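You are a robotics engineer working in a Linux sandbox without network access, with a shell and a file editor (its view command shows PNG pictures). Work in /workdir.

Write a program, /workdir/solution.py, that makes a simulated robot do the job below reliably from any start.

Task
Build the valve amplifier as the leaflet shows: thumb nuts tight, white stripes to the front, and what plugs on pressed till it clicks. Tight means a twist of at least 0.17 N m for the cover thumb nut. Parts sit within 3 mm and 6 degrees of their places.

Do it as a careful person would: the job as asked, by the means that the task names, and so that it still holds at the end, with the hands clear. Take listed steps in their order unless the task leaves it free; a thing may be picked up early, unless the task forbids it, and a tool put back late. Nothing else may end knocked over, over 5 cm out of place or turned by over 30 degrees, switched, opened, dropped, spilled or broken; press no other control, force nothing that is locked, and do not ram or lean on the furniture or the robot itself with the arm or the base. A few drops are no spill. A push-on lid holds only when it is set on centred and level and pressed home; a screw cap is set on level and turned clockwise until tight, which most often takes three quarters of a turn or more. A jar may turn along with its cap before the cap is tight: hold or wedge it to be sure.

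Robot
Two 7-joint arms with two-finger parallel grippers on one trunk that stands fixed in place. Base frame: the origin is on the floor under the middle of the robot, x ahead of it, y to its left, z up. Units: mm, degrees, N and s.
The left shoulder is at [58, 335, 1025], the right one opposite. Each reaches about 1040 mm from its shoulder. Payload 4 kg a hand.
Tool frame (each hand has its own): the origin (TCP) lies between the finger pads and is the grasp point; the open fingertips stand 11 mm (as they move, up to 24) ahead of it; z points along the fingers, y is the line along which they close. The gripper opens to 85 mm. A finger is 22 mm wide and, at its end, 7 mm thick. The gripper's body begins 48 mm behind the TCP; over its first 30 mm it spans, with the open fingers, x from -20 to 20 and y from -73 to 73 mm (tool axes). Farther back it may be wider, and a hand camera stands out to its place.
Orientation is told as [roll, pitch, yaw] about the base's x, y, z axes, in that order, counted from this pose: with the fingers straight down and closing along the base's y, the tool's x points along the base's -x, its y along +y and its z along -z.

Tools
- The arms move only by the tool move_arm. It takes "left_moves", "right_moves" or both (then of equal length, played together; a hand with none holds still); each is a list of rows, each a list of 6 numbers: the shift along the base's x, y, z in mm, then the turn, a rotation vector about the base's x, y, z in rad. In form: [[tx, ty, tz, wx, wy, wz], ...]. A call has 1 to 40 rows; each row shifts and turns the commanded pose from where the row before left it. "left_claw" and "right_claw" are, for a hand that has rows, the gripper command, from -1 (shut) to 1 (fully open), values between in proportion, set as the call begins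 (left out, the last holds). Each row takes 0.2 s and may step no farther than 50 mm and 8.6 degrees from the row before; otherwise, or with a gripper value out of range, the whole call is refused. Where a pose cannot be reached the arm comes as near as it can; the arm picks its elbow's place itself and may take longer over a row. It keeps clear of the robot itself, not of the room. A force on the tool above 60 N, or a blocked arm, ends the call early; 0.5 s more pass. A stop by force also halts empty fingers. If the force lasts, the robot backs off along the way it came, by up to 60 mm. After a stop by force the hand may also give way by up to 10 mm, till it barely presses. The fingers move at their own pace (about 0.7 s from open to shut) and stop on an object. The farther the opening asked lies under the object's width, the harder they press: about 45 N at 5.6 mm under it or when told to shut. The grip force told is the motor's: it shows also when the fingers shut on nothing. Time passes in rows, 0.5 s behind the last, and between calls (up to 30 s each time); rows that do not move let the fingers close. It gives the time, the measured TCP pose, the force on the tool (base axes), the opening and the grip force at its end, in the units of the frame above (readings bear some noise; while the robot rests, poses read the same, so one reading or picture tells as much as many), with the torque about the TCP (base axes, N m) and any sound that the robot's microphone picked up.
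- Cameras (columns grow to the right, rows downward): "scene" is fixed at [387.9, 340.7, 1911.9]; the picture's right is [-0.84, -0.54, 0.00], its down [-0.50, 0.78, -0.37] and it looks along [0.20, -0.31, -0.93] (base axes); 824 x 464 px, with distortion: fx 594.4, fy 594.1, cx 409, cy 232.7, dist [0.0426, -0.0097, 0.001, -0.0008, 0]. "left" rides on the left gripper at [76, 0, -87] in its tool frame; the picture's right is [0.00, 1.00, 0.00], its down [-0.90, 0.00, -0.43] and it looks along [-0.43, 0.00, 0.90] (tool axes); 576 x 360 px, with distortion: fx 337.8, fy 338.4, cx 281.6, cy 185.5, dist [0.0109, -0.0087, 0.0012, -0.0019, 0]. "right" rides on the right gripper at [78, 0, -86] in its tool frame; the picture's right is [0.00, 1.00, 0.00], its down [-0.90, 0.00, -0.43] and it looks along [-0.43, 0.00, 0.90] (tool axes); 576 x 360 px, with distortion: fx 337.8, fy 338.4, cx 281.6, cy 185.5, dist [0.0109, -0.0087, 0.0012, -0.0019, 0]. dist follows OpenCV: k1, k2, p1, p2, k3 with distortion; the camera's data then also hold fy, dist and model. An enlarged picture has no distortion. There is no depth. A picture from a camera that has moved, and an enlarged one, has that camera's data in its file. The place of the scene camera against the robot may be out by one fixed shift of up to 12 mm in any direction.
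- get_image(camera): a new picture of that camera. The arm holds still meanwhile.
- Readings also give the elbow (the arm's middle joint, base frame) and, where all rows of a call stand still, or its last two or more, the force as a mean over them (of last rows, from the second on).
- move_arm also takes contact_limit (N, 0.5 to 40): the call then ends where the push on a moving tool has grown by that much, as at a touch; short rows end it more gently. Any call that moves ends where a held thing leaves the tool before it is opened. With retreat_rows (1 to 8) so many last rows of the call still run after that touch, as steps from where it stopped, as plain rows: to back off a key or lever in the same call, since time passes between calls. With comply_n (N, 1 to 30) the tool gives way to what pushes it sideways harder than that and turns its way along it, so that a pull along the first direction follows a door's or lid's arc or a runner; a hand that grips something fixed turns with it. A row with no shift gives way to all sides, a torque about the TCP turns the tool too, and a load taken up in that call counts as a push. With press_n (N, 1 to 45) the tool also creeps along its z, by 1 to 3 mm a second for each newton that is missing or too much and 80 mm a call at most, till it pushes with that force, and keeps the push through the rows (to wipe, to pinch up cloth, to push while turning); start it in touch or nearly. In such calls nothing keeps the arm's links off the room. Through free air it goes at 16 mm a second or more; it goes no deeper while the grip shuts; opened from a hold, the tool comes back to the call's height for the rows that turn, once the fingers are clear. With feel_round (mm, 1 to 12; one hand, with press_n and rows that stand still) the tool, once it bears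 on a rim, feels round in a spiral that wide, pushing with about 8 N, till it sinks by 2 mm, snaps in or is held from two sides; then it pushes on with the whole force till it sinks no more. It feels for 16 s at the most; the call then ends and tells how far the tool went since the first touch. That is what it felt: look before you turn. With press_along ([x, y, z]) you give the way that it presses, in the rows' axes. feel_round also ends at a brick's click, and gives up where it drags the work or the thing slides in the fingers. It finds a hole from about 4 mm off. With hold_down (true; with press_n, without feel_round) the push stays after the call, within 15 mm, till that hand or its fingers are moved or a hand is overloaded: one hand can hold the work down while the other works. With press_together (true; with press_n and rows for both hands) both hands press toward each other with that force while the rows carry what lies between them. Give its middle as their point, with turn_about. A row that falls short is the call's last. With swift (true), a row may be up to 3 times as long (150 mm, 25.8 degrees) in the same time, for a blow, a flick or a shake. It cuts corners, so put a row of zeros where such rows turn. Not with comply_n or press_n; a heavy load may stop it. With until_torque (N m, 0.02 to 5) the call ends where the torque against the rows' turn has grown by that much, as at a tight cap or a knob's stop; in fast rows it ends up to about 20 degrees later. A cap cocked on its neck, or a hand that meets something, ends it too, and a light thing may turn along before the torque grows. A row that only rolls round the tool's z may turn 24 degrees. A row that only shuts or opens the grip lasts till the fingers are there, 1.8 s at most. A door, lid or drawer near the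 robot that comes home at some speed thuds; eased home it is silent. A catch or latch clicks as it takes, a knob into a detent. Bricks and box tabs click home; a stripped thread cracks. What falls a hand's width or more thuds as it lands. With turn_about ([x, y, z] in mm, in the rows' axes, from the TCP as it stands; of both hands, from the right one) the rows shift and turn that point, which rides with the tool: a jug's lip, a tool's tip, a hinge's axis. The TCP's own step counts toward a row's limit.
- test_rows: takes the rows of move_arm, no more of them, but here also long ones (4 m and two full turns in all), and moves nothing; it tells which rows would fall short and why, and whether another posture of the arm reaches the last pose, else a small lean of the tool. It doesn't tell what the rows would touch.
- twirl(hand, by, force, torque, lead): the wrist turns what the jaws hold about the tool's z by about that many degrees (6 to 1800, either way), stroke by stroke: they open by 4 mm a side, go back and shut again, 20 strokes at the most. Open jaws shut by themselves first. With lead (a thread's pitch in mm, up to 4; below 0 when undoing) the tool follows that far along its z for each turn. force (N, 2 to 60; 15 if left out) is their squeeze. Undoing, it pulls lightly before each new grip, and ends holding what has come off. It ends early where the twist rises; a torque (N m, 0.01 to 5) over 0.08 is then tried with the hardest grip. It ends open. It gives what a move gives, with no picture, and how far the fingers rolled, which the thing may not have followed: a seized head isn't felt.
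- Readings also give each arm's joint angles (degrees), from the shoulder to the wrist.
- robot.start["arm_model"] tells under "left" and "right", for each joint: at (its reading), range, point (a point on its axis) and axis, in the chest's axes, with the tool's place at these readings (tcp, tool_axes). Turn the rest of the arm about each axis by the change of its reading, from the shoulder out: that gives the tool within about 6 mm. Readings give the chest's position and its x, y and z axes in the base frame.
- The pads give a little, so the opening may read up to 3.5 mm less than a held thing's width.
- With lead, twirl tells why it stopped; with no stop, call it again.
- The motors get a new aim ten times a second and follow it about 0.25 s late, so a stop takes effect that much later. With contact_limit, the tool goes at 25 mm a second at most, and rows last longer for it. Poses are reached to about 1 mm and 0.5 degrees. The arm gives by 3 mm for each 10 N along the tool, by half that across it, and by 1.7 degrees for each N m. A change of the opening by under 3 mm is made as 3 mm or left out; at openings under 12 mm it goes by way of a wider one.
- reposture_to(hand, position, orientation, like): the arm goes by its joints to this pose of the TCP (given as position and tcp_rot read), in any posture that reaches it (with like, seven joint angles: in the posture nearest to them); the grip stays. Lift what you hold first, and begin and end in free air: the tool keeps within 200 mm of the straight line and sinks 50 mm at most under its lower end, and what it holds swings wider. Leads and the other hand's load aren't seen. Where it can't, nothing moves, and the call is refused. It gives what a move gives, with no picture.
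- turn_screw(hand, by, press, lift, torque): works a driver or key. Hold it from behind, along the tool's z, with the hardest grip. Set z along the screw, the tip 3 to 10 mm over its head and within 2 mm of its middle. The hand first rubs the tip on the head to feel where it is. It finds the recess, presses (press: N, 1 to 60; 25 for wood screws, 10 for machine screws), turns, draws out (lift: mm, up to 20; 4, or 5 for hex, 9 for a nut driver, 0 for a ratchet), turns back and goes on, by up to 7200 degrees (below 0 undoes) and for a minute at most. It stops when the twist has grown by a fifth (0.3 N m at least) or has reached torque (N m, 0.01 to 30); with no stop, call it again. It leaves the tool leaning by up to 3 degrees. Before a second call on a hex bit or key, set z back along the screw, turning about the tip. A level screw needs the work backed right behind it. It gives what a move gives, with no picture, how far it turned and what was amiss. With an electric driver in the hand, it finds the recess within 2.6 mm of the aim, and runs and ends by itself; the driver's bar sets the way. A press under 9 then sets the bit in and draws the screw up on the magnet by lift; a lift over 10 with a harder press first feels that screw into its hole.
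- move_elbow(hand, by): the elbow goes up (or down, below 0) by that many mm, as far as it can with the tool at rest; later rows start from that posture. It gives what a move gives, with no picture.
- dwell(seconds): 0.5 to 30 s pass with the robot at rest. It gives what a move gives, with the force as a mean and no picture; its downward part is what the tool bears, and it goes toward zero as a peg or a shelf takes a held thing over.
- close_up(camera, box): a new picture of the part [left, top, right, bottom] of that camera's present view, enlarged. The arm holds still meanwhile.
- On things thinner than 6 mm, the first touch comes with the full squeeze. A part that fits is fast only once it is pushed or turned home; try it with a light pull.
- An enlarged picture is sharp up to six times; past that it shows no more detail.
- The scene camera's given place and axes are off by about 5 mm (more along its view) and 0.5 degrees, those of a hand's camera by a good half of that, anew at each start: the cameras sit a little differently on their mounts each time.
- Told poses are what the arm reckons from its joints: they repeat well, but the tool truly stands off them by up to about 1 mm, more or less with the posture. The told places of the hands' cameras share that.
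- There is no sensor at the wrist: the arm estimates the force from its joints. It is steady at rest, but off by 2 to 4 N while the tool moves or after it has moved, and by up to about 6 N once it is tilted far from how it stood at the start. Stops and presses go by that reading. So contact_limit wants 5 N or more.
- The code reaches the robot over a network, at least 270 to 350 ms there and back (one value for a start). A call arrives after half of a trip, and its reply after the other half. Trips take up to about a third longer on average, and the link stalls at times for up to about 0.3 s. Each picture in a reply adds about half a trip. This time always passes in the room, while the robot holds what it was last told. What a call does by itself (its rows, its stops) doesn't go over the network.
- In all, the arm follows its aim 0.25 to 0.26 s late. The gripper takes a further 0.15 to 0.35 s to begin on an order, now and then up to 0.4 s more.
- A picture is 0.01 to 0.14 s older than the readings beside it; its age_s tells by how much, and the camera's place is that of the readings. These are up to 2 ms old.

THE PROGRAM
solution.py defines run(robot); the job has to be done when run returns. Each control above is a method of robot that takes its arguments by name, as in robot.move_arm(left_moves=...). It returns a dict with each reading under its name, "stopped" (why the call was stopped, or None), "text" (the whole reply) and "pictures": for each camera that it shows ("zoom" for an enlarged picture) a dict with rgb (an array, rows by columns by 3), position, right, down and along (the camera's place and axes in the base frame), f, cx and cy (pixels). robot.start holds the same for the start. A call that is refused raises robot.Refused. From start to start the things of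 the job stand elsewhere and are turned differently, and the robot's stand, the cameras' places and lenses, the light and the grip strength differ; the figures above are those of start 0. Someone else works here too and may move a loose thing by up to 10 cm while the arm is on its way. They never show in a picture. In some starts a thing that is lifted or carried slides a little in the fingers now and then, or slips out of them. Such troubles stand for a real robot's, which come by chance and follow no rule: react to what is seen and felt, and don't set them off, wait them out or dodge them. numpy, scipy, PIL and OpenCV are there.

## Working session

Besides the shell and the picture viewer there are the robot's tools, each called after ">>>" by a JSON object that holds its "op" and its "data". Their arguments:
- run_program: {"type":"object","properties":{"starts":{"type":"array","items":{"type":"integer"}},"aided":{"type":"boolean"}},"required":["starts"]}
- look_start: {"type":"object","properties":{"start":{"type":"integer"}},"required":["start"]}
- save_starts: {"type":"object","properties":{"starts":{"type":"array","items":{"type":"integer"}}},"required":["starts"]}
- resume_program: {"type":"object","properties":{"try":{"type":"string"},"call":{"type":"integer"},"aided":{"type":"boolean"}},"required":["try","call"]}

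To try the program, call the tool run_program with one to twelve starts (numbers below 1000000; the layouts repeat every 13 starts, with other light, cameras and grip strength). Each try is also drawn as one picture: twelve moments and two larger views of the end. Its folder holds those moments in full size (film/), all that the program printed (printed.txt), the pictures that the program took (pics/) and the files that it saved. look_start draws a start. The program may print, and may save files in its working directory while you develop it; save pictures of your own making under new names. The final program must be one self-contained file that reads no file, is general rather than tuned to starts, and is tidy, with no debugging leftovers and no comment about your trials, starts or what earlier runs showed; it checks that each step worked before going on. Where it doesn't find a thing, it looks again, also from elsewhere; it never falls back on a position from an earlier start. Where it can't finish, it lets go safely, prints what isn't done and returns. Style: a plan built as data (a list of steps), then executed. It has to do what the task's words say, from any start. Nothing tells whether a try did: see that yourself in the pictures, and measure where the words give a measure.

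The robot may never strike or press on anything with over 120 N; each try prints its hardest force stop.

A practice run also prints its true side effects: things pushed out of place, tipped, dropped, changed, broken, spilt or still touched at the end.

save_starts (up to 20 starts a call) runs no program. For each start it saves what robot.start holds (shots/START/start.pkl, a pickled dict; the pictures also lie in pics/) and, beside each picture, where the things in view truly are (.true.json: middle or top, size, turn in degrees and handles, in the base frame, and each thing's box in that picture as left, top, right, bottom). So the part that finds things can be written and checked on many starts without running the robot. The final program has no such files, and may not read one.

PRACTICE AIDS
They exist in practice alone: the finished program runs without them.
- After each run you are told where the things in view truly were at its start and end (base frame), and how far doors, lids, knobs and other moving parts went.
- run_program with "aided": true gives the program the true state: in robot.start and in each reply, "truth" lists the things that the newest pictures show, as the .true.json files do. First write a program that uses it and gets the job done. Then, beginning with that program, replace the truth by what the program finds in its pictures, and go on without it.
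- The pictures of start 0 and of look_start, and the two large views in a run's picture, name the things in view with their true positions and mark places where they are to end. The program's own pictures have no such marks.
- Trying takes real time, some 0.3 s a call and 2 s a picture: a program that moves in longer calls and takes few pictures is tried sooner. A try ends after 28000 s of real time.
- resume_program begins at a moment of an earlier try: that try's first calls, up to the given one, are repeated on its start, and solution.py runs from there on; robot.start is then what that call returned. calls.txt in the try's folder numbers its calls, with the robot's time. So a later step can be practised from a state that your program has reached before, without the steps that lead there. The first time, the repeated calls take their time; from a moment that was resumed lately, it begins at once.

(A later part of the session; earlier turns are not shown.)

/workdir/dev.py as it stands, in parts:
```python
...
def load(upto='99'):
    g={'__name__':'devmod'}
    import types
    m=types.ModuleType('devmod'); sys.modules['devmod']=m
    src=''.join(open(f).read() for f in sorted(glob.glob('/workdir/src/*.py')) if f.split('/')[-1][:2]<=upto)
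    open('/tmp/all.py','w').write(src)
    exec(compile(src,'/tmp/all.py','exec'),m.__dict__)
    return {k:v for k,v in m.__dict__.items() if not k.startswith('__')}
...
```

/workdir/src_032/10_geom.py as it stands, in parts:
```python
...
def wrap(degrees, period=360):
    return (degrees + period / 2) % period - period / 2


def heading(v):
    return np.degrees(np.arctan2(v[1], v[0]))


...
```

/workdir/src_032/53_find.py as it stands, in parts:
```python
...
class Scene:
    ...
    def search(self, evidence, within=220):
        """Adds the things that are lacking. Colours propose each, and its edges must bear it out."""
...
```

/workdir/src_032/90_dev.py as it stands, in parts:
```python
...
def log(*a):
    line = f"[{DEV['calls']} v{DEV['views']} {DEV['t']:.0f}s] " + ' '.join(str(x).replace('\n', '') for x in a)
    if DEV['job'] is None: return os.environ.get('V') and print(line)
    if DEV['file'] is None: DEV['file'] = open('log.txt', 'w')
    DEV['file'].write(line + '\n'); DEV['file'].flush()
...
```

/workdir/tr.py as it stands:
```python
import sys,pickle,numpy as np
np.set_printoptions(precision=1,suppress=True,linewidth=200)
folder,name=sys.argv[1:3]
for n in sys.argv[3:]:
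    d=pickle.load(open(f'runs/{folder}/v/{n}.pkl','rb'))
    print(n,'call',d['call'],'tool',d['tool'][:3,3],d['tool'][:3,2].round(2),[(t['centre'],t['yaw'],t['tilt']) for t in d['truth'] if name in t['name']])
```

```bash
cd /workdir; cat > t95.py <<'E'
# per-view true yaw of the held plug against the tool's heading
from vv import *
import re,sys
folder,kind,a,b='runs/'+sys.argv[1],sys.argv[2],int(sys.argv[3]),int(sys.argv[4])
for n in range(a,b+1):
    d=pickle.load(open(f'{folder}/v/{n}.pkl','rb'))
    c=[t for t in d['truth'] or [] if kind.split()[0] in t['name']]
    est=d['load'][0][1] if d['load'] else None
    busy=[h for h in d['hands'] if not h[4]][0][3]
    t=min(c,key=lambda t:np.linalg.norm(np.array(t['centre'])-busy[:3,3]),default=None)
    if est is None and t:
        est=min((T for k,T,*_ in d['things'] if k==kind),key=lambda T:np.linalg.norm(T[:3,3]-t['centre']))
    print(n,d['call'],d['hand'][0],'held' if d['load'] else '    ',t and (t['centre'],t['yaw'],t['tilt']),'est',est is not None and round(heading(est[:3,0]),1),'tool',busy[:3,3],round(heading(busy[:3,1]),1), 'rel',t and round(wrap(t['yaw']-heading(busy[:3,1])),1))
E
export OMP_NUM_THREADS=1; python3 t95.py 032_start185 capacitor 53 61; echo; python3 t95.py 032_start183 capacitor 63 73; echo; python3 t95.py 032_start188 capacitor 99 109; echo;  python3 t95.py 032_start189 capacitor 325 336; echo; python3 t95.py 032_start192 capacitor 67 78; echo;  python3 t95.py 032_start183 "power valve" 151 162
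```

```text
53 287 l      ([735.0, 245.0, 799.0], -60.0, 0) est -60.5 tool [728.7 245.9 874.7] 74.5 rel -134.5
54 290 l      ([735.0, 245.0, 799.0], -60.0, 0) est -54.8 tool [728.9 246.  836.5] 80.2 rel -140.2
55 294 l held ([760.0, 80.0, 902.0], -96.0, 1) est -90.1 tool [756.9  84.7 938.7] 44.9 rel -140.9
56 295 r held ([760.0, 80.0, 902.0], -96.0, 1) est -90.0 tool [756.3  85.  939.4] 45.0 rel -141.0
57 297 l held ([762.0, 81.0, 863.0], -96.0, 0) est -90.2 tool [757.   86.2 900.6] 44.8 rel -140.8
58 298 r held ([762.0, 81.0, 863.0], -96.0, 0) est -90.0 tool [757.   85.7 900.4] 45.0 rel -141.0
59 304 l held ([761.0, 82.0, 849.0], -97.0, 4) est -90.3 tool [754.1  86.7 883.1] 44.9 rel -141.9
60 305 r held ([761.0, 82.0, 849.0], -97.0, 4) est -90.3 tool [754.7  88.2 886.3] 44.7 rel -141.7
61 311 l      ([762.0, 81.0, 847.0], -98.0, 0) est -90.1 tool [756.8  86.4 923. ] 44.7 rel -142.7

63 401 l      ([735.0, 195.0, 799.0], -60.0, 0) est -57.0 tool [730.2 198.  836.9] 63.0 rel -123.0
64 405 l held ([750.0, 40.0, 901.0], -90.0, 1) est -86.9 tool [747.2  45.8 938.2] 33.0 rel -123.0
65 406 r held ([750.0, 40.0, 901.0], -90.0, 1) est -86.6 tool [748.   45.6 938.3] 33.4 rel -123.4
66 408 l held ([751.0, 40.0, 864.0], -90.0, 1) est -86.8 tool [748.5  46.2 900.8] 33.1 rel -123.1
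67 409 r held ([751.0, 40.0, 864.0], -90.0, 1) est -87.1 tool [748.8  45.7 901.3] 32.9 rel -122.9
68 411 l held ([750.0, 41.0, 864.0], -90.0, 1) est -86.8 tool [748.4  46.7 900.9] 33.2 rel -123.2
69 412 r held ([750.0, 41.0, 863.0], -90.0, 1) est -87.1 tool [747.7  45.9 901.4] 32.9 rel -122.9
70 415 l held ([751.0, 41.0, 849.0], -90.0, 1) est -86.7 tool [748.1  46.5 883.5] 33.1 rel -123.1
71 416 r held ([751.0, 41.0, 849.0], -90.0, 1) est -86.7 tool [748.3  46.9 886.2] 33.4 rel -123.4
72 422 l      ([751.0, 40.0, 847.0], -90.0, 0) est -86.8 tool [747.1  46.6 922.5] 33.2 rel -123.2
73 424 l      ([751.0, 40.0, 847.0], -90.0, 0) est -86.8 tool [671.4 -14.8 976.6] -0.3 rel -89.7

99 398 l      ([654.0, 334.0, 799.0], 172.0, 0) est 172.5 tool [628.2 404.6 989.8] -2.2 rel 174.2
100 400 l      ([654.0, 334.0, 799.0], 172.0, 0) est 172.5 tool [655.4 343.6 874.8] -7.5 rel 179.5
101 403 l      ([654.0, 334.0, 799.0], 172.0, 0) est 177.2 tool [654.6 344.8 835.3] -2.8 rel 174.8
102 408 l held ([765.0, -72.0, 900.0], -95.0, 1) est -89.9 tool [753.9 -70.9 936.5] 90.1 rel 174.9
103 409 r held ([765.0, -72.0, 901.0], -95.0, 1) est -90.1 tool [755.9 -71.7 935.8] 89.9 rel 175.1
104 411 l held ([761.0, -71.0, 863.0], -95.0, 0) est -90.4 tool [752.3 -71.6 898.7] 89.6 rel 175.4
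105 412 r held ([761.0, -71.0, 863.0], -95.0, 0) est -90.2 tool [752.1 -70.9 898.9] 89.8 rel 175.2
106 415 l held ([762.0, -72.0, 849.0], -95.0, 0) est -90.3 tool [752.8 -71.3 881.5] 90.1 rel 174.9
107 416 r held ([762.0, -72.0, 849.0], -95.0, 0) est -90.3 tool [753.6 -72.1 884.2] 89.8 rel 175.2
108 419 l      ([762.0, -72.0, 849.0], -95.0, 0) est -90.3 tool [753.6 -72.1 924. ] 89.8 rel 175.2
109 421 l      ([762.0, -72.0, 849.0], -95.0, 0) est -95.4 tool [700.8 -27.4 991.2] 145.7 rel 119.3

325 882 l      ([574.0, 335.0, 799.0], 110.0, 0) est 107.9 tool [580.8 329.6 838.4] -117.1 rel -132.9
326 887 l held ([763.0, 33.0, 903.0], -84.0, 1) est -90.0 tool [756.8  37.5 940. ] 45.2 rel -129.2
327 888 r held ([763.0, 33.0, 903.0], -84.0, 1) est -90.1 tool [757.6  37.1 940.1] 45.0 rel -129.0
328 890 l held ([762.0, 30.0, 862.0], -84.0, 2) est -89.9 tool [756.3  34.8 899.7] 45.3 rel -129.3
329 891 r held ([762.0, 31.0, 862.0], -84.0, 2) est -89.7 tool [756.5  34.2 899.6] 45.5 rel -129.5
330 893 l held ([761.0, 33.0, 863.0], -84.0, 2) est -89.8 tool [756.1  35.6 900.1] 45.4 rel -129.4
331 894 r held ([761.0, 33.0, 862.0], -84.0, 2) est -89.7 tool [755.8  36.1 900.2] 45.5 rel -129.5
332 897 l held ([762.0, 31.0, 849.0], -84.0, 1) est -89.7 tool [755.9  35.6 882.9] 45.4 rel -129.4
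333 898 r held ([762.0, 31.0, 849.0], -84.0, 1) est -89.7 tool [756.5  35.1 886.1] 45.5 rel -129.5
334 901 l      ([762.0, 32.0, 849.0], -84.0, 0) est -89.7 tool [756.5  35.1 924.9] 45.5 rel -129.5
335 903 l      ([762.0, 32.0, 849.0], -84.0, 0) est -89.7 tool [680.  -19.6 979. ] 0.0 rel -84.0
336 905 l      ([762.0, 32.0, 849.0], -84.0, 0) est -83.9 tool [658.1 -40.8 951.3] -57.3 rel -26.7

67 312 l      ([575.0, 335.0, 799.0], 174.0, 0) est 169.5 tool [569.  340.6 811.7] -130.5 rel -55.5
68 316 l held ([729.0, -108.0, 900.0], -174.0, 0) est -178.1 tool [ 721.8 -104.4  913.5] -118.2 rel -55.8
69 317 r held ([729.0, -108.0, 900.0], -174.0, 0) est -178.1 tool [ 722.1 -103.8  912.8] -118.1 rel -55.9
70 319 l held ([729.0, -109.0, 863.0], -174.0, 0) est -178.1 tool [ 722.  -104.6  875.3] -118.1 rel -55.9
71 320 r held ([729.0, -109.0, 863.0], -174.0, 0) est -178.1 tool [ 721.8 -105.8  875.3] -118.1 rel -55.9
72 322 l held ([728.0, -108.0, 863.0], -174.0, 0) est -178.0 tool [ 721.9 -104.7  875.2] -118.0 rel -56.0
73 323 r held ([728.0, -108.0, 863.0], -174.0, 0) est -178.1 tool [ 721.8 -104.5  875.6] -118.1 rel -55.9
74 326 l held ([729.0, -108.0, 849.0], -174.0, 0) est -178.2 tool [ 722.1 -104.4  858. ] -118.1 rel -55.9
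75 327 r held ([729.0, -108.0, 849.0], -174.0, 0) est -178.2 tool [ 722.3 -104.7  861. ] -118.1 rel -55.9
76 330 l      ([729.0, -108.0, 849.0], -174.0, 0) est -178.2 tool [ 722.3 -104.7  923.8] -118.1 rel -55.9
77 332 l      ([729.0, -108.0, 849.0], -174.0, 0) est -178.2 tool [682.7  -0.2 967.1] -128.9 rel -45.1
78 334 l      ([729.0, -108.0, 849.0], -174.0, 0) est -173.6 tool [638.  -19.3 957.2] -126.2 rel -47.8

151 629 l      ([575.0, 335.0, 808.0], -121.0, 0) est -121.0 tool [485.4 292.6 985.8] 35.1 rel -156.1
152 631 l      ([575.0, 335.0, 808.0], -121.0, 0) est -121.2 tool [565.9 340.8 885.4] -121.2 rel 0.2
153 634 l      ([575.0, 335.0, 808.0], -121.0, 0) est -121.2 tool [566.1 339.8 835.4] -121.2 rel 0.2
154 638 l held ([688.0, -137.0, 911.0], -86.0, 1) est -86.7 tool [ 677.2 -138.8  938.3] -87.0 rel 1.0
155 639 r held ([688.0, -137.0, 911.0], -86.0, 1) est -86.6 tool [ 677.9 -138.4  938.2] -86.8 rel 0.8
156 641 l held ([688.0, -137.0, 870.0], -86.0, 0) est -86.8 tool [ 676.8 -138.5  897.4] -87.0 rel 1.0
157 642 r held ([688.0, -137.0, 870.0], -86.0, 0) est -86.9 tool [ 677.1 -138.5  897.3] -87.2 rel 1.2
158 645 l held ([687.0, -138.0, 858.0], -82.0, 1) est -87.0 tool [ 676.8 -138.7  879.5] -87.0 rel 5.0
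159 646 r held ([687.0, -138.0, 858.0], -82.0, 1) est -87.0 tool [ 676.9 -139.   885. ] -87.1 rel 5.1
160 650 l      ([687.0, -138.0, 858.0], -81.0, 0) est -87.0 tool [ 676.9 -139.   935.7] -87.1 rel 6.1
161 652 l      ([687.0, -138.0, 858.0], -81.0, 0) est -87.0 tool [ 560.7 -144.5  952.7] -89.2 rel 8.2
162 654 l      ([687.0, -138.0, 858.0], -81.0, 0) est -81.8 tool [ 578.  -165.5  967.5] -113.7 rel 32.7
```

```bash
cd /workdir; L=runs/032_start189/log.txt; a=$(grep -n "next: put on fuse" $L | cut -d: -f1); b=$(grep -n "FAILED" $L | head -1 | cut -d: -f1); echo $a $b; sed -n "${a},${b}p" $L | grep -vE "review False|chassis 0|  mv |stripe|other" | cut -c1-190 | head -150
```

```text
327 2368
[247 v40 569s] == done; next: put on fuse carrier 1 cpu 83 real 1601
[247 v40 569s] plan fuse carrier [ 754.7 -338.7  771.9] 90 right 22.4 margin 9.0 w 18 tilts 45 45 to [761.7 -19.1 835.3] 0 True
[251 v42 582s] review True fuse carrier 90 [ 754.7 -338.7  771.9] [-0.6 -1.  -0.1] 0.92 67 3.8 3.2
[251 v42 582s] plan fuse carrier [ 754.1 -339.7  771.8] 90 right 21.1 margin 9.0 w 18 tilts 45 45 to [761.7 -19.1 835.3] 0 True
[256 v44 590s] at grasp 0.94 39 3.6 [ 0.5  0.6 -0.6  0.   0.   0.1] hand off [ 0.4 -0.  -0.9]
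[261 v46 598s] witness 0.85 544 [-1.  -1.   0.4]
[261 v46 598s] held 2 0.48 44 4.5 [[-0.4 -0.  -0. ] [ 0.6 -0.2 -0. ]] 0.52 48 4.54 [[-0.5  0.  -0.1] [ 0.2  0.   0. ]]
[261 v46 598s] line up [ 1.8 -2.1 42.1] 0.4 2.92
[264 v48 602s] witness 0.85 563 [-0.9 -1.   0.5]
[264 v48 602s] held 2 0.53 47 4.4 [[-0.1  0.  -0.1] [ 0.6 -0.  -0. ]] 0.56 49 4.66 [[-0.8  0.2  0.2] [-0.1  3.   0. ]]
[264 v48 602s] line up [-0.5  0.9 24. ] 0.1 1.1
[267 v50 604s] witness 0.85 564 [-0.9 -1.   0.6]
[267 v50 604s] held 2 0.49 43 4.47 [[-0.1  0.1 -0.1] [ 0.6  0.1  0. ]] 0.56 49 4.73 [[-0.7  0.2  0.2] [ 0.2  3.1  0. ]]
[267 v50 604s] line up [ 0.4  0.1 23.7] 0.3 0.41
[269 v50 609s]   call move_arm {'contact_limit': 7} stopped in row 5 (right hand): the force on the tool changed by as much as was asked; the commanded pose now l [] [-0.7, -1.0, -0.5] 0.0 [
[269 v50 609s] 
[269 v50 609s] PRINT   the fuse carrier has slipped
[274 v51 617s] searched []
[277 v52 626s] searched []
[280 v53 636s] searched []
[283 v55 641s] searched []
[287 v57 654s] searched []
[292 v59 673s] searched []
[295 v59 702s]   call reposture_to {'hand': 'left'} None [] [-0.4, 0.1, -0.2] 40.5 []
[298 v61 703s] searched []
[303 v63 724s] searched []
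[307 v65 738s] searched []
[311 v67 752s] searched []
[315 v69 764s] searched []
[319 v71 777s] searched []
[323 v73 790s] searched []
[327 v75 803s] searched []
[331 v77 816s] searched []
[334 v79 821s] searched [('fuse carrier', array([886., -47., 761.]), 89)]
[336 v80 829s] review True fuse carrier 90 [885.9 -47.2 760.9] [ 1.5  3.1 -0. ] 0.36 25 2.4 2.4
[336 v80 829s] searched []
[339 v81 840s] searched []
[342 v83 844s] searched []
[346 v85 856s] searched []
[351 v87 876s] searched []
[354 v87 906s]   call reposture_to {'hand': 'left'} None [] [-1.7, 1.1, 0.1] 40.5 []
[357 v89 908s] searched []
[362 v91 928s] searched []
[366 v93 943s] searched []
[370 v95 956s] searched []
[374 v97 970s] searched []
[378 v99 982s] searched []
[382 v101 995s] searched []
[386 v103 1008s] searched []
[390 v105 1021s] searched []
[393 v106 1034s] searched [('fuse carrier', array([873., -43., 769.]), 0)]
[393 v106 1034s] 
[393 v106 1034s] PRINT   no fuse carrier can be gripped
[394 v106 1037s] plan fuse carrier [872.7 -43.4 768.9] 0 right 9.6 margin 9.0 w 18 tilts 30 30 to [761.2 -18.8 835.2] 0 True
[396 v107 1040s] review True fuse carrier 0 [872.7 -43.4 768.9] [2.6 1.3 0. ] 0.46 12 2.9 3.1
[399 v108 1044s] at grasp 0.54 20 3.5 [ 1.   0.4  0.  -0.   0.1  0. ] hand off [-0.9  0.5  0.1]
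[400 v108 1046s] 
[400 v108 1046s] PRINT   the fingers did not close on the fuse carrier
[402 v108 1050s] plan fuse carrier [876.4 -41.7 768.9] 0 right 16.1 margin 9.0 w 18 tilts 30 30 to [761.2 -18.8 835.2] 0 True
[404 v109 1052s] review True fuse carrier 0 [876.4 -41.7 768.9] [-0.2 -0.3 -0. ] 0.46 12 3.1 2.9
[407 v110 1056s] at grasp 0.55 20 3.7 [ 0.4  0.2  0.  -0.   0.   0. ] hand off [-0.5  0.3 -0.3]
[408 v110 1058s] 
[408 v110 1058s] PRINT   the fingers did not close on the fuse carrier
[410 v110 1062s] plan fuse carrier [876.6 -41.7 769. ] 0 left 18.1 margin 5.0 w 18 tilts 38 38 to [761.2 -18.8 835.2] 0 True
[413 v111 1074s] review True fuse carrier 0 [876.6 -41.7 769. ] [-3.  -1.8 -0. ] 0.53 16 2.6 1.2
[413 v111 1074s] searched []
[416 v112 1085s] searched [('fuse carrier', array([873., -43., 772.]), 8)]
[416 v112 1085s] plan fuse carrier [873.3 -43.5 771.9] 8 right 17.1 margin 9.0 w 18 tilts 30 30 to [761.2 -18.8 835.2] 0 True
[418 v113 1092s] review True fuse carrier 0 [873.3 -43.5 771.9] [ 2.5  6.1 -2.9] 0.19 13 -1.0 -0.9
[418 v113 1092s] searched []
[420 v114 1098s] searched []
[422 v115 1101s] searched []
[425 v117 1105s] searched []
[429 v119 1117s] searched []
[434 v121 1136s] searched []
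[439 v123 1155s] searched []
[443 v125 1167s] searched []
[447 v127 1181s] searched []
[451 v129 1195s] searched []
[455 v131 1207s] searched []
[459 v133 1220s] searched []
[463 v135 1233s] searched []
[467 v137 1246s] searched []
[471 v139 1258s] searched []
[474 v141 1264s] searched [('fuse carrier', array([885., -45., 761.]), 90)]
[476 v142 1269s] review True fuse carrier 90 [885.1 -44.9 760.8] [-7.   1.8  0.1] 0.47 23 3.7 2.7
[476 v142 1269s] searched []
[479 v143 1281s] searched [('fuse carrier', array([873., -43., 769.]), 0)]
[479 v143 1281s] 
[479 v143 1281s] PRINT   no fuse carrier can be gripped
[480 v143 1284s] plan fuse carrier [872.7 -43.2 768.9] 0 right 21.6 margin 9.0 w 18 tilts 30 30 to [761.2 -18.8 835.2] 0 True
[482 v144 1287s] review True fuse carrier 0 [872.7 -43.2 768.9] [2.6 1.2 0. ] 0.44 12 3.0 3.1
[482 v144 1287s] searched []
[484 v145 1289s] searched []
[486 v146 1292s] searched []
[489 v148 1296s] searched []
[493 v150 1308s] searched []
[498 v152 1327s] searched []
[501 v152 1358s]   call reposture_to {'hand': 'left'} None [] [-1.2, 1.5, 1.1] 40.5 []
[504 v154 1360s] searched []
[509 v156 1380s] searched []
[513 v158 1395s] searched []
[517 v160 1408s] searched []
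[521 v162 1421s] searched []
[525 v164 1434s] searched []
[529 v166 1447s] searched []
[533 v168 1460s] searched []
[537 v170 1473s] searched []
[540 v172 1478s] searched [('fuse carrier', array([885., -44., 761.]), 88)]
[542 v173 1485s] review True fuse carrier 91 [884.5 -44.1 760.8] [-6.5  1.2 -0.1] 0.54 27 3.7 2.6
[542 v173 1485s] searched []
[545 v174 1497s] searched [('fuse carrier', array([873., -43., 769.]), 0)]
[545 v174 1497s] 
[545 v174 1497s] PRINT   no fuse carrier can be gripped
[546 v174 1500s] plan fuse carrier [872.7 -43.1 768.9] 0 right 22.3 margin 5.0 w 18 tilts 30 30 to [761.2 -18.8 835.2] 0 True
[548 v175 1506s] review True fuse carrier 0 [872.7 -43.1 768.9] [3.2 5.9 0. ] 0.23 15 -0.9 -0.4
[548 v175 1506s] searched []
[550 v176 1512s] searched []
[552 v177 1516s] searched []
[555 v179 1521s] searched []
[559 v181 1533s] searched []
[564 v183 1552s] searched []
[567 v183 1584s]   call reposture_to {'hand': 'left'} None [] [-1.2, 0.6, 1.5] 40.5 []
[570 v185 1586s] searched []
[575 v187 1607s] searched []
[579 v189 1622s] searched []
[583 v191 1635s] searched []
[587 v193 1648s] searched []
[591 v195 1662s] searched []
[595 v197 1674s] searched []
[599 v199 1687s] searched []
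[603 v201 1700s] searched []
[607 v203 1706s] searched [('fuse carrier', array([884., -44., 761.]), 90)]
[609 v204 1713s] review True fuse carrier 93 [884.3 -43.5 761.1] [0.9 5.8 1. ] 0.39 27 2.1 2.9
[609 v204 1713s] searched []
[612 v205 1725s] searched [('fuse carrier', array([873., -43., 769.]), 0)]
[612 v205 1725s] 
[612 v205 1725s] PRINT   no fuse carrier can be gripped
[613 v205 1728s] plan fuse carrier [872.6 -42.9 768.9] 0 right 28.2 margin 9.0 w 18 tilts 30 30 to [761.2 -18.8 835.2] 0 True
[615 v206 1734s] review True fuse carrier 0 [872.6 -42.9 768.9] [2.7 1.  0. ] 0.4 11 3.3 3.1
[615 v206 1734s] searched []
[617 v207 1737s] searched [('fuse carrier', array([873., -43., 772.]), 7)]
[617 v207 1737s] plan fuse carrier [873.1 -43.3 771.6] 7 left 23.8 margin 5.0 w 18 tilts 33 30 to [761.2 -18.8 835.2] 0 True
[620 v208 1750s] review True fuse carrier 0 [873.1 -43.3 771.6] [ 2.3  1.4 -2.7] 0.51 13 2.8 3.0
[620 v208 1750s] searched []
[623 v209 1761s] searched []
[625 v210 1764s] searched []
[628 v212 1768s] searched []
[632 v214 1780s] searched []
[637 v216 1800s] searched []
```

```bash
cd /workdir; export OMP_NUM_THREADS=1; python3 tr.py 032_start189 fuse 44 46 48 50 79 80 106 107 | cut -c1-200; grep -E "^\[26[7-9] |^\[27[0-3] " runs/032_start189/log.txt | cut -c1-220; python3 vv.py runs/032_start189 49 50 79 80 106 107 -p; cat vv.py
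```

```text
44 call 256 tool [ 749.7 -366.4  789.2] [ 0.1  0.7 -0.7] [([754.0, -339.0, 770.0], -9.0, 90)]
46 call 261 tool [ 390.5  419.9 1170.4] [ 0.5 -0.5 -0.7] [([763.0, -23.0, 872.0], 145.0, 6)]
48 call 264 tool [ 390.5  419.9 1170.4] [ 0.5 -0.5 -0.7] [([761.0, -21.0, 854.0], 145.0, 6)]
50 call 267 tool [ 390.5  419.9 1170.4] [ 0.5 -0.5 -0.7] [([762.0, -21.0, 854.0], 145.0, 6)]
79 call 334 tool [ 584.3  225.4 1232.1] [ 0.3 -0.  -0.9] [([882.0, -39.0, 767.0], -48.0, 127)]
80 call 336 tool [720.2 -38.7 881.8] [ 0.8 -0.1 -0.6] [([882.0, -39.0, 767.0], -48.0, 127)]
106 call 393 tool [809.3 -71.5 981.6] [ 0.3  0.1 -0.9] [([882.0, -39.0, 767.0], -48.0, 127)]
107 call 396 tool [855.9 -46.9 825.1] [ 0.5  0.1 -0.9] [([882.0, -39.0, 767.0], -48.0, 127)]
[267 v50 604s] witness 0.85 564 [-0.9 -1.   0.6]
[267 v50 604s] held 2 0.49 43 4.47 [[-0.1  0.1 -0.1] [ 0.6  0.1  0. ]] 0.56 49 4.73 [[-0.7  0.2  0.2] [ 0.2  3.1  0. ]]
[267 v50 604s] line up [ 0.4  0.1 23.7] 0.3 0.41
[268 v50 607s]     mv r 2 {'limit': 9} at [745.4  -9.7 884.4] err [ 0.5 -0.2  0.5] 0.4 F [ 1.7 -1.   0. ] Mz 0.03 w 17.2 q [ 44  61   8  53  43  58 -92] 
[269 v50 609s]   call move_arm {'contact_limit': 7} stopped in row 5 (right hand): the force on the tool changed by as much as was asked; the commanded pose now l [] [-0.7, -1.0, -0.5] 0.0 []
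[269 v50 609s]     mv r 9 {'limit': 7} at [745.2 -10.2 878.3] err [ 0.3 -0.7 19.9] 0.4 F [-0.7 -1.  -0.5] Mz 0.07 w 0.0 q [ 43  61   6  53  44  58 -93] 
[269 v50 609s] 
[269 v50 609s] PRINT   the fuse carrier has slipped
[271 v50 613s]     mv r 1 {'_claw': -0.29} at [745.4  -9.7 879.3] err [0. 0. 0.] 0.0 F [-0.5 -0.8  0. ] Mz 0.09 w 29.9 q [ 43  61   6  53  44  58 -93] 
[272 v50 614s]     mv r 3 {} at [744.7 -10.1 938.5] err [-0.7 -0.4 -0.8] 0.1 F [ 2.1 -1.7 -1. ] Mz 0.22 w 29.9 q [ 43  58   6  50  43  63 -88] 
[273 v50 617s]     mv r 5 {'_claw': 0.41} at [ 679.5  -17.8 1042. ] err [-0.4 -0.4 -1.3] 0.0 F [ 0.8 -0.3 -0.4] Mz 0.09 w 60.0 q [ 25  42 -16  52  26  70 -41] 
import dev,pickle,sys,cv2,numpy as np
G=dev.load(); globals().update(G)
def get(folder,n):
    d=pickle.load(open(f'{folder}/v/{n}.pkl','rb'))
    v=View.__new__(View); v.rgb=cv2.imdecode(d['jpg'],cv2.IMREAD_COLOR).astype('f4'); v.told=d['told']; v.pose=d['pose']; v.f=d['f']; v.centre=d['centre']
    v.size=np.array(v.rgb.shape[1::-1]); v.softer={}; v.width=d['width']; v.tool=d['tool']
    v.hands=[Body(gripper(round(np.clip(v.width+2,0,85))),d['tool'])]
    S=thaw(folder,d) if d['chassis'] is not None else None
    held=None
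    if d['load']:
        (n_,T,m,read),grasp,w=d['load']; held=Thing(KINDS[n_].shape.plain,d['tool']@inverse(grasp),KINDS[n_],m,read)
    return v,S,held,d
if __name__=='__main__':
    folder=sys.argv[1]; ims=[]
    plain='-p' in sys.argv
    for n in [a for a in sys.argv[2:] if a!='-p']:
        v,S,held,d=get(folder,int(n))
        bodies=[b for b in [S.chassis,*S.things]+([held] if held else []) if v.holds(b)] if S else []
        im=dev.overlay(G,v,[] if plain else bodies,S.bodies()+([held] if held else []) if S else [],S=1 if len(sys.argv)>6 else 1.4,spacing=2)
        cv2.putText(im,n,(5,20),0,0.7,(255,255,0),2); ims.append(im)
    dev.save('vv',ims,2 if len(ims)<5 else 3)
```

View /workdir/view/vv.png

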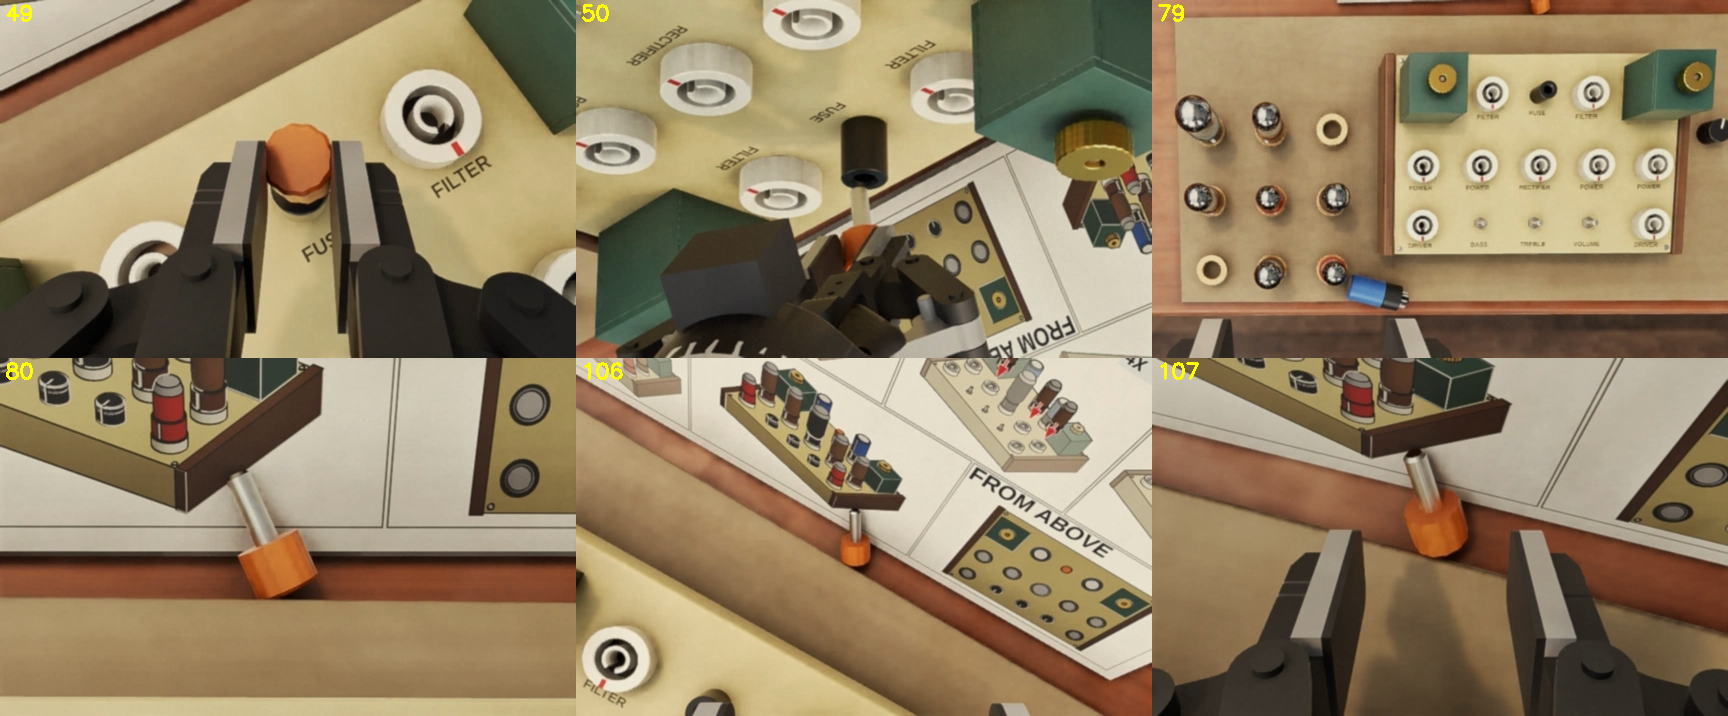

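```bash
cd /workdir; cat > t96.py <<'E'
import re,glob,sys,collections
stat=collections.defaultdict(list)
for f in sorted(glob.glob('runs/0[1-9]*/log.txt')):
    if int(f[5:8])<17: continue
    plan=None; cur=None
    for l in open(f):
        m=re.search(r'v(\d+) .*\] plan (\D+?) \[([^]]*)\] (\d+) (\w+) (\S+) margin (\S+) w (\d+) tilts (\d+) (\d+) to \[[^]]*\] (\d+) (True|False)$',l)
        if m: plan=m
        if 'at grasp' in l and plan and not (cur and cur[1]=='trued'):
            key=(plan[2],'lying' if 45<int(plan[4])<135 else 'up' if int(plan[4])<45 else 'head',round(int(plan[9])/7.5)*7.5,int(plan[10]),int(plan[11]),plan[12]); cur=[f[5:-8]+':'+plan[1],'ok']; stat[key].append(cur)
        elif 'at grasp' in l and cur: cur[1]='ok'
        if 'trued' in l and cur and cur[1]=='ok': cur[1]='trued'
        if 'felt' in l and cur: cur.append('felt')
        m=re.search(r'PRINT\s+(.*)',l)
        if m and cur:
            if not m[1].startswith('done'): cur[1]=m[1][:60]
            elif cur[1]=='trued': cur[1]='ok'
            cur=None
        if ' plan ' in l: cur=None
want=sys.argv[1]
for k in sorted(stat):
    if want in k[0]:
        v=stat[k]; print(k,len(v),'felt',sum('felt' in x for x in v),[x[:2] for x in v if x[1] not in('ok','trued')])
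E
python3 t96.py fuse | cut -c1-400;  python3 t96.py knob | cut -c1-400
```

```text
('fuse carrier', 'lying', 0.0, 0, 90, 'False') 9 felt 0 []
('fuse carrier', 'lying', 15.0, 0, 90, 'False') 5 felt 0 []
('fuse carrier', 'lying', 15.0, 15, 90, 'False') 1 felt 0 []
('fuse carrier', 'lying', 22.5, 15, 90, 'False') 2 felt 0 []
('fuse carrier', 'lying', 30.0, 60, 0, 'True') 9 felt 0 [['020_start145:63', 'the fingers did not close on the fuse carrier'], ['020_start147:75', 'the chassis was not where it had been']]
('fuse carrier', 'lying', 37.5, 52, 0, 'True') 1 felt 0 []
('fuse carrier', 'lying', 45.0, 45, 0, 'True') 5 felt 0 [['019_start133:13', 'the fuse carrier is no longer between the fingers'], ['019_start133:15', 'the fuse carrier is no longer between the fingers'], ['019_start133:19', 'the fuse carrier is no longer between the fingers'], ['019_start133:21', 'the fuse carrier is no longer between the fingers'], ['032_start189:42', 'the fuse carrier has slipp
('fuse carrier', 'lying', 52.5, 38, 0, 'True') 5 felt 0 []
('fuse carrier', 'lying', 60.0, 30, 0, 'True') 21 felt 1 [['020_start149:51', 'the fuse carrier is not between the fingers as it was'], ['027_start164:43', 'the fuse carrier has slipped'], ['031_start171:42', 'reposture_to was refused: it found no way there; nothing mov']]
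('fuse carrier', 'up', 22.5, 20, 0, 'True') 2 felt 0 []
('fuse carrier', 'up', 30.0, 30, 0, 'True') 2 felt 0 [['032_start189:106', 'the fingers did not close on the fuse carrier'], ['032_start189:108', 'the fingers did not close on the fuse carrier']]
('fuse carrier', 'up', 37.5, 38, 0, 'True') 1 felt 0 [['032_start189:277', 'the fingers did not close on the fuse carrier']]
('knob', 'lying', 0.0, 0, 90, 'False') 1 felt 0 []
('knob', 'lying', 30.0, 60, 0, 'False') 5 felt 0 []
('knob', 'lying', 60.0, 30, 0, 'False') 2 felt 0 []
('knob', 'up', 0.0, 0, 0, 'False') 10 felt 0 [['022_start144:103', 'FAILED put on knob 1']]
('knob', 'up', 0.0, 0, 0, 'True') 37 felt 12 [['021_start148:123', 'the chassis was not where it had been'], ['021_start148:146', 'the knob is not between the fingers as it was']]
('knob', 'up', 7.5, 0, 0, 'True') 6 felt 3 []
('knob', 'up', 7.5, 10, 0, 'True') 47 felt 13 [['027_start164:312', 'the knob is not between the fingers as it was'], ['027_start164:319', 'the knob did not go into its place'], ['027_start164:334', 'the knob did not go into its place'], ['027_start164:359', 'the knob did not come up'], ['027_start164:363', 'the knob did not come up'], ['027_start164:368', 'the knob did not come up'], ['027_start1
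('knob', 'up', 15.0, 10, 0, 'True') 1 felt 0 []
('knob', 'up', 15.0, 20, 0, 'False') 2 felt 0 []
('knob', 'up', 15.0, 20, 0, 'True') 1 felt 1 []
('knob', 'up', 22.5, 20, 0, 'False') 1 felt 0 []
('knob', 'up', 22.5, 20, 0, 'True') 9 felt 0 [['022_start153:99', 'reposture_to was refused: it found no way there; nothing mov']]
('knob', 'up', 30.0, 30, 0, 'True') 2 felt 0 []
('knob', 'up', 37.5, 38, 0, 'True') 2 felt 0 [['027_start164:374', 'the knob did not come up']]
```

```bash
cd /workdir; for f in runs/0{21,27,31,32}_*; do echo -n "${f#runs/} "; grep -E "fingers (left|right)|survey" $f/log.txt | sed -E 's/^\[[^]]*\] //' | sed -E 's/fingers (l|r)[a-z]+ ([0-9.]+) (\[[^]]*\]).*/\1 \2 \3/; s/survey (\[[^]]*\]).*/\1/' | tr '\n' ' '; grep -m3 -E "\] lowered" $f/log.txt | awk '{printf "%s ", $NF}'; echo; done
```

```text
021_start143 l 1.0 [ 2.5  0.6 -7.5] r 1.0 [-1.  -0.6  0.6] [635.4 -67.5 810. ] 0.4 1.1 6.3 
021_start144 l 1.0 [ 0.2  1.2 -6.7] r 1.0 [-0.4 -1.3 -3.7] [700.5 -19.7 811.6] 0.1 0.2 6.7 
021_start145 l 1.0 [2.1 0.1 0.9] r 1.0 [ 2.2  2.  -0.3] [700.1 -20.8 811.8] -0.7 -0.2 5.2 
021_start146 l 1.0 [ 3.3 -0.2  0.5] r 0.99 [ 1.6  1.2 -1.5] [699.1  30.9 810.5] 0.1 -0.1 5.4 
021_start147 l 1.0 [ 0.3  3.3 -0.7] r 1.0 [1.6 1.8 0.6] [700.  -21.  811.6] -0.2 -0.0 0.2 
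021_start148 l 0.97 [1.9 2.7 3.4] r 0.96 [ 5.   1.8 -3.3] [699.3 -20.6 812.8] 0.6 -0.4 6.2 
021_start149 l 1.0 [ 2.3  1.5 -1.3] r 0.99 [ 1.6  1.7 -5.5] [700.  -20.2 810.1] 1.2 0.3 6.9 
027_start149 l 0.97 [ 2.4  1.4 -1.4] r 0.98 [ 1.4  1.8 -5. ] [700.1 -20.1 810.2] 0.6 -0.1 10.6 
027_start150 l 1.0 [-1.3  0.1  5.8] r 0.98 [-3.   1.6  0. ] [700. -20. 811.] -0.3 -0.3 6.3 
027_start164 l 0.98 [ 3.3 -4.6  2.2] r 1.0 [-0.9  1.3  4.3] [627.8  26.2 811.5] -0.4 -0.7 8.0 
027_start165 l 1.0 [ 3.9 -0.7  0.3] r 0.99 [ 3.2 -1.9 -5.5] [699.9 -19.7 811.7] -1.1 -0.5 5.6 
027_start166 l 0.99 [ 0.6 -3.4  0.1] r 0.98 [-2.7  3.   0.5] [674.8 -49.3 811.6] 0.5 -0.4 5.7 
027_start167 l 0.99 [-0.8 -0.2 -0.5] r 0.98 [-2.1 -2.9 -2.3] [699.2 -21.  811.1] -0.2 -0.4 6.0 
027_start168 l 1.0 [ 0.6  0.3 -1.8] r 1.0 [-2.  -3.4  1.5] [699.7  30.5 811.2] -0.7 -0.3 6.1 
031_start169 l 1.0 [-0.4  2.4 -0.4] r 0.92 [3.  0.5 1.5] [635.2 -67.2 811.5] 0.6 0.6 6.6 
031_start170 l 0.97 [ 0.  -0.9  5.2] r 0.99 [ 2.7 -1.5 -1.7] [698.9 -20.7 812.9] -1.0 -0.4 6.7 
031_start171 l 1.0 [-2.2  1.1  3.2] r 0.94 [-2.7 -0.3  4.9] [700.9 -19.4 810.6] 0.7 0.2 10.6 
031_start172 l 1.0 [ 0.5  4.1 -4. ] r 0.99 [-1.3  2.   5.7] [699.7  30.2 810.3] -0.2 0.5 5.9 
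031_start173 l 1.0 [-5.2 -2.8 -0.4] r 0.97 [-2.5  0.2  4.3] [699.7 -19.7 811.9] -1.1 -0.4 6.1 
031_start174 l 1.0 [-0.5 -2.2  2.5] r 0.97 [-2.9  0.6  7.9] [700.7 -20.3 810.8] -0.2 0.3 6.3 
031_start177 l 1.0 [-0.1  2.6 -2.5] r 0.92 [-0.3 -1.1  3.7] [629.2  27.6 811.4] 1.1 -0.3 5.6 
032_start183 l 1.0 [0.6 2.5 0. ] r 0.99 [-2.   0.  -0.9] [699.8 -21.4 811.1] -0.8 0.1 6.3 
032_start185 l 1.0 [-0.9 -1.1  1. ] r 0.97 [-3.5  0.7  0.5] [700.4  29.8 810.9] -0.1 0.1 6.2 
032_start188 l 1.0 [ 0.1  0.9 -0.6] r 0.99 [-1.8 -2.6  5.2] [700.1 -19.1 811.1] 0.4 0.2 5.9 
032_start189 l 1.0 [1.2 1.7 0. ] r 1.0 [ 2.3 -1.2 -3.2] [699.1 -21.6 812.9] -0.1 0.1 6.9 
032_start190 l 1.0 [-0.1  0.  -3.6] r 1.0 [-0.8  0.8 -0.8] [628.   24.9 811.7] 0.4 0.4 8.6 
032_start192 l 1.0 [ 1.8  1.9 -4.5] r 0.98 [0.9 1.2 2. ] [675.  -48.  811.7] -0.3 0.1 10.1 
032_start194 l 1.0 [2.2 0.2 5.4] r 0.99 [-0.5  0.5  6.8] [699.8  29.8 810. ] 1.6 1.0 7.1 
```

```bash
cd /workdir; L=runs/032_start183/log.txt; grep -E "== done|PRINT  " $L | cut -c1-120 | head -20; grep -E "stroke|lowered|felt|check thumb|PRINT|call move" $L | awk -F'[][ ]' '$2>=56 && $2<=380' | cut -c1-150 | head -130
```

```text
[16 v10 19s] == done; next: put on cover 1 cpu 65 real 231
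[35 v17 85s] == done; next: put on cover 2 cpu 70 real 319
[54 v24 116s] == done; next: put on thumb nut 1 cpu 72 real 387
[72 v31 143s] == done; next: tighten thumb nut 1 cpu 76 real 446
[221 v32 489s] PRINT   a thumb nut did not get tight
[233 v33 512s] PRINT   the hand did not get round a thumb nut
[242 v38 526s] PRINT   the chassis was not where it had been
[259 v39 563s] == done; next: put on thumb nut 2 cpu 80 real 1614
[279 v46 594s] == done; next: tighten thumb nut 2 cpu 83 real 1672
[353 v47 778s] == done; next: put on fuse carrier 1 cpu 84 real 2165
[390 v58 840s] == done; next: put on capacitor 1 cpu 98 real 2297
[424 v73 902s] == done; next: put on capacitor 2 cpu 109 real 2394
[438 v80 928s] PRINT   the left hand did not get through: stopped in row 5 (left hand): the held thing left the tool; th
[518 v108 1087s] == done; next: put on rectifier 1 cpu 149 real 2700
[544 v118 1134s] == done; next: put on power valve 1 cpu 161 real 2782
[568 v128 1170s] == done; next: put on power valve 2 cpu 166 real 2844
[591 v137 1204s] == done; next: put on power valve 3 cpu 171 real 2902
[627 v150 1260s] == done; next: put on power valve 4 cpu 177 real 2987
[679 v171 1338s] == done; next: put on driver valve 1 cpu 187 real 3102
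[706 v183 1377s] == done; next: put on driver valve 2 cpu 193 real 3157
[69 v30 140s] lowered 6.3
[72 v31 143s] check thumb nut True 0.92 60 [ 0.3 -0.   6.7] 0.0 -0.0
[72 v31 143s] PRINT done: put on thumb nut 1
[72 v31 143s] strokes left 30 231.2256183763303 130
[81 v32 167s] stroke 125 0.08 0.08
[85 v32 178s] stroke 125 -0.11 0.17
[89 v32 188s] stroke 125 -0.12 -0.05
[93 v32 199s] stroke 125 -0.05 0.02
[97 v32 210s] stroke 125 -0.34 -0.05
[101 v32 220s] stroke 125 -0.05 0.0
[105 v32 230s] stroke 125 -0.34 -0.08
[109 v32 240s] stroke 125 -0.15 -0.09
[113 v32 250s] stroke 125 0.01 0.01
[117 v32 260s] stroke 125 -0.18 0.0
[121 v32 270s] stroke 125 -0.16 -0.11
[125 v32 280s] stroke 125 -0.22 0.19
[129 v32 290s] stroke 125 -0.34 -0.16
[133 v32 300s] stroke 125 -0.16 0.02
[137 v32 310s] stroke 125 -0.25 0.03
[141 v32 321s] stroke 125 -0.17 0.0
[144 v32 328s]   call move_arm {'swift': True, 'until_torque': 0.55} stopped in row 2 (left hand): the torque grew by the amount asked; the commanded 
[146 v32 330s] stroke 30 0.16 0.3
[149 v32 335s]   call move_arm {'swift': False, 'until_torque': 0.55} stopped in row 5 (left hand): the torque grew by the amount asked; the commanded
[151 v32 338s] stroke 17 0.23 0.24
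[154 v32 345s]   call move_arm {'swift': True, 'until_torque': 0.55} stopped in row 5 (left hand): the held thing left the tool; the commanded pose is
[156 v32 349s] stroke 100 -0.08 0.16
[159 v32 357s]   call move_arm {'swift': True, 'until_torque': 0.55} stopped in row 4 (left hand): the held thing left the tool; the commanded pose is
[161 v32 361s] stroke 79 -0.18 -0.03
[164 v32 368s]   call move_arm {'swift': True, 'until_torque': 0.55} stopped in row 4 (left hand): the held thing left the tool; the commanded pose is
[166 v32 372s] stroke 86 -0.27 0.0
[169 v32 379s]   call move_arm {'swift': True, 'until_torque': 0.55} stopped in row 4 (left hand): the held thing left the tool; the commanded pose is
[171 v32 383s] stroke 84 -0.34 -0.27
[174 v32 389s]   call move_arm {'swift': True, 'until_torque': 0.55} stopped in row 3 (left hand): the held thing left the tool; the commanded pose is
[176 v32 392s] stroke 53 -0.14 -0.01
[179 v32 399s]   call move_arm {'swift': True, 'until_torque': 0.55} stopped in row 4 (left hand): the held thing left the tool; the commanded pose is
[181 v32 402s] stroke 85 -0.1 0.01
[184 v32 410s]   call move_arm {'swift': True, 'until_torque': 0.55} stopped in row 4 (left hand): the held thing left the tool; the commanded pose is
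[186 v32 413s] stroke 67 -0.13 -0.09
[189 v32 421s]   call move_arm {'swift': True, 'until_torque': 0.55} stopped in row 4 (left hand): the held thing left the tool; the commanded pose is
[191 v32 424s] stroke 85 -0.07 -0.06
[194 v32 432s]   call move_arm {'swift': True, 'until_torque': 0.55} stopped in row 4 (left hand): the held thing left the tool; the commanded pose is
[196 v32 435s] stroke 86 0.0 0.07
[199 v32 443s]   call move_arm {'swift': True, 'until_torque': 0.55} stopped in row 4 (left hand): the held thing left the tool; the commanded pose is
[201 v32 446s] stroke 86 -0.1 0.04
[204 v32 454s]   call move_arm {'swift': True, 'until_torque': 0.55} stopped in row 4 (left hand): the held thing left the tool; the commanded pose is
[206 v32 457s] stroke 86 -0.11 -0.08
[209 v32 464s]   call move_arm {'swift': True, 'until_torque': 0.55} stopped in row 4 (left hand): the held thing left the tool; the commanded pose is
[211 v32 468s] stroke 87 -0.06 -0.05
[214 v32 475s]   call move_arm {'swift': True, 'until_torque': 0.55} stopped in row 4 (left hand): the held thing left the tool; the commanded pose is
[216 v32 479s] stroke 86 -0.22 -0.07
[219 v32 486s]   call move_arm {'swift': True, 'until_torque': 0.55} stopped in row 4 (left hand): the held thing left the tool; the commanded pose is
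[221 v32 489s] stroke 86 -0.25 -0.15
[221 v32 489s] PRINT   a thumb nut did not get tight
[222 v32 492s] strokes left 22 221.24805347782964 120
[230 v33 506s]   call move_arm {'swift': True, 'until_torque': 0.55} stopped in row 6 (left hand): the held thing left the tool; the commanded pose is
[232 v33 509s] stroke 121 -0.16 0.01
[233 v33 512s] PRINT   the hand did not get round a thumb nut
[234 v33 514s] strokes left 30 231.31553031951884 140
[242 v38 526s] PRINT   the chassis was not where it had been
[243 v38 531s] strokes left 22 231.49431689660594 140
[251 v39 548s]   call move_arm {'swift': True, 'until_torque': 0.55} stopped in row 2 (left hand): the torque grew by the amount asked; the commanded 
[253 v39 552s] stroke 28 0.26 0.43
[256 v39 558s]   call move_arm {'swift': False, 'until_torque': 0.55} stopped in row 9 (left hand): the torque grew by the amount asked; the commanded
[258 v39 561s] stroke 30 0.7 0.82
[259 v39 563s] PRINT done: tighten thumb nut 1
[275 v45 590s]   call move_arm {'contact_limit': 7} stopped in row 7 (right hand): the force on the tool changed by as much as was asked; the commande
[275 v45 590s] lowered 9.3
[276 v45 591s] lowered 6.8
[279 v46 594s] check thumb nut True 0.94 96 [-0.4 -1.4  7.3] 1.4 0.0
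[279 v46 594s] PRINT done: put on thumb nut 2
[279 v46 594s] strokes right 30 -93.54556459710051 140
[287 v47 612s] stroke 135 -0.15 -0.02
[291 v47 623s] stroke 135 -0.18 -0.01
[295 v47 633s] stroke 135 -0.15 -0.04
[299 v47 643s] stroke 135 -0.31 -0.21
[303 v47 654s] stroke 135 -0.17 0.09
[307 v47 664s] stroke 135 -0.08 0.17
[311 v47 674s] stroke 135 -0.16 0.11
[315 v47 684s] stroke 135 -0.11 -0.05
[319 v47 695s] stroke 135 -0.24 0.03
[323 v47 705s] stroke 135 -0.24 0.06
[327 v47 715s] stroke 135 -0.25 -0.16
[331 v47 726s] stroke 135 -0.11 0.12
[335 v47 736s] stroke 135 -0.03 0.18
[339 v47 746s] stroke 135 -0.32 -0.13
[343 v47 756s] stroke 135 -0.35 -0.03
[347 v47 766s] stroke 135 -0.02 0.38
[350 v47 774s]   call move_arm {'swift': False, 'until_torque': 0.55} stopped in row 5 (right hand): the torque grew by the amount asked; the commande
[352 v47 777s] stroke 19 0.42 0.48
[353 v47 778s] PRINT done: tighten thumb nut 2
[366 v51 806s] lowered -0.3
```

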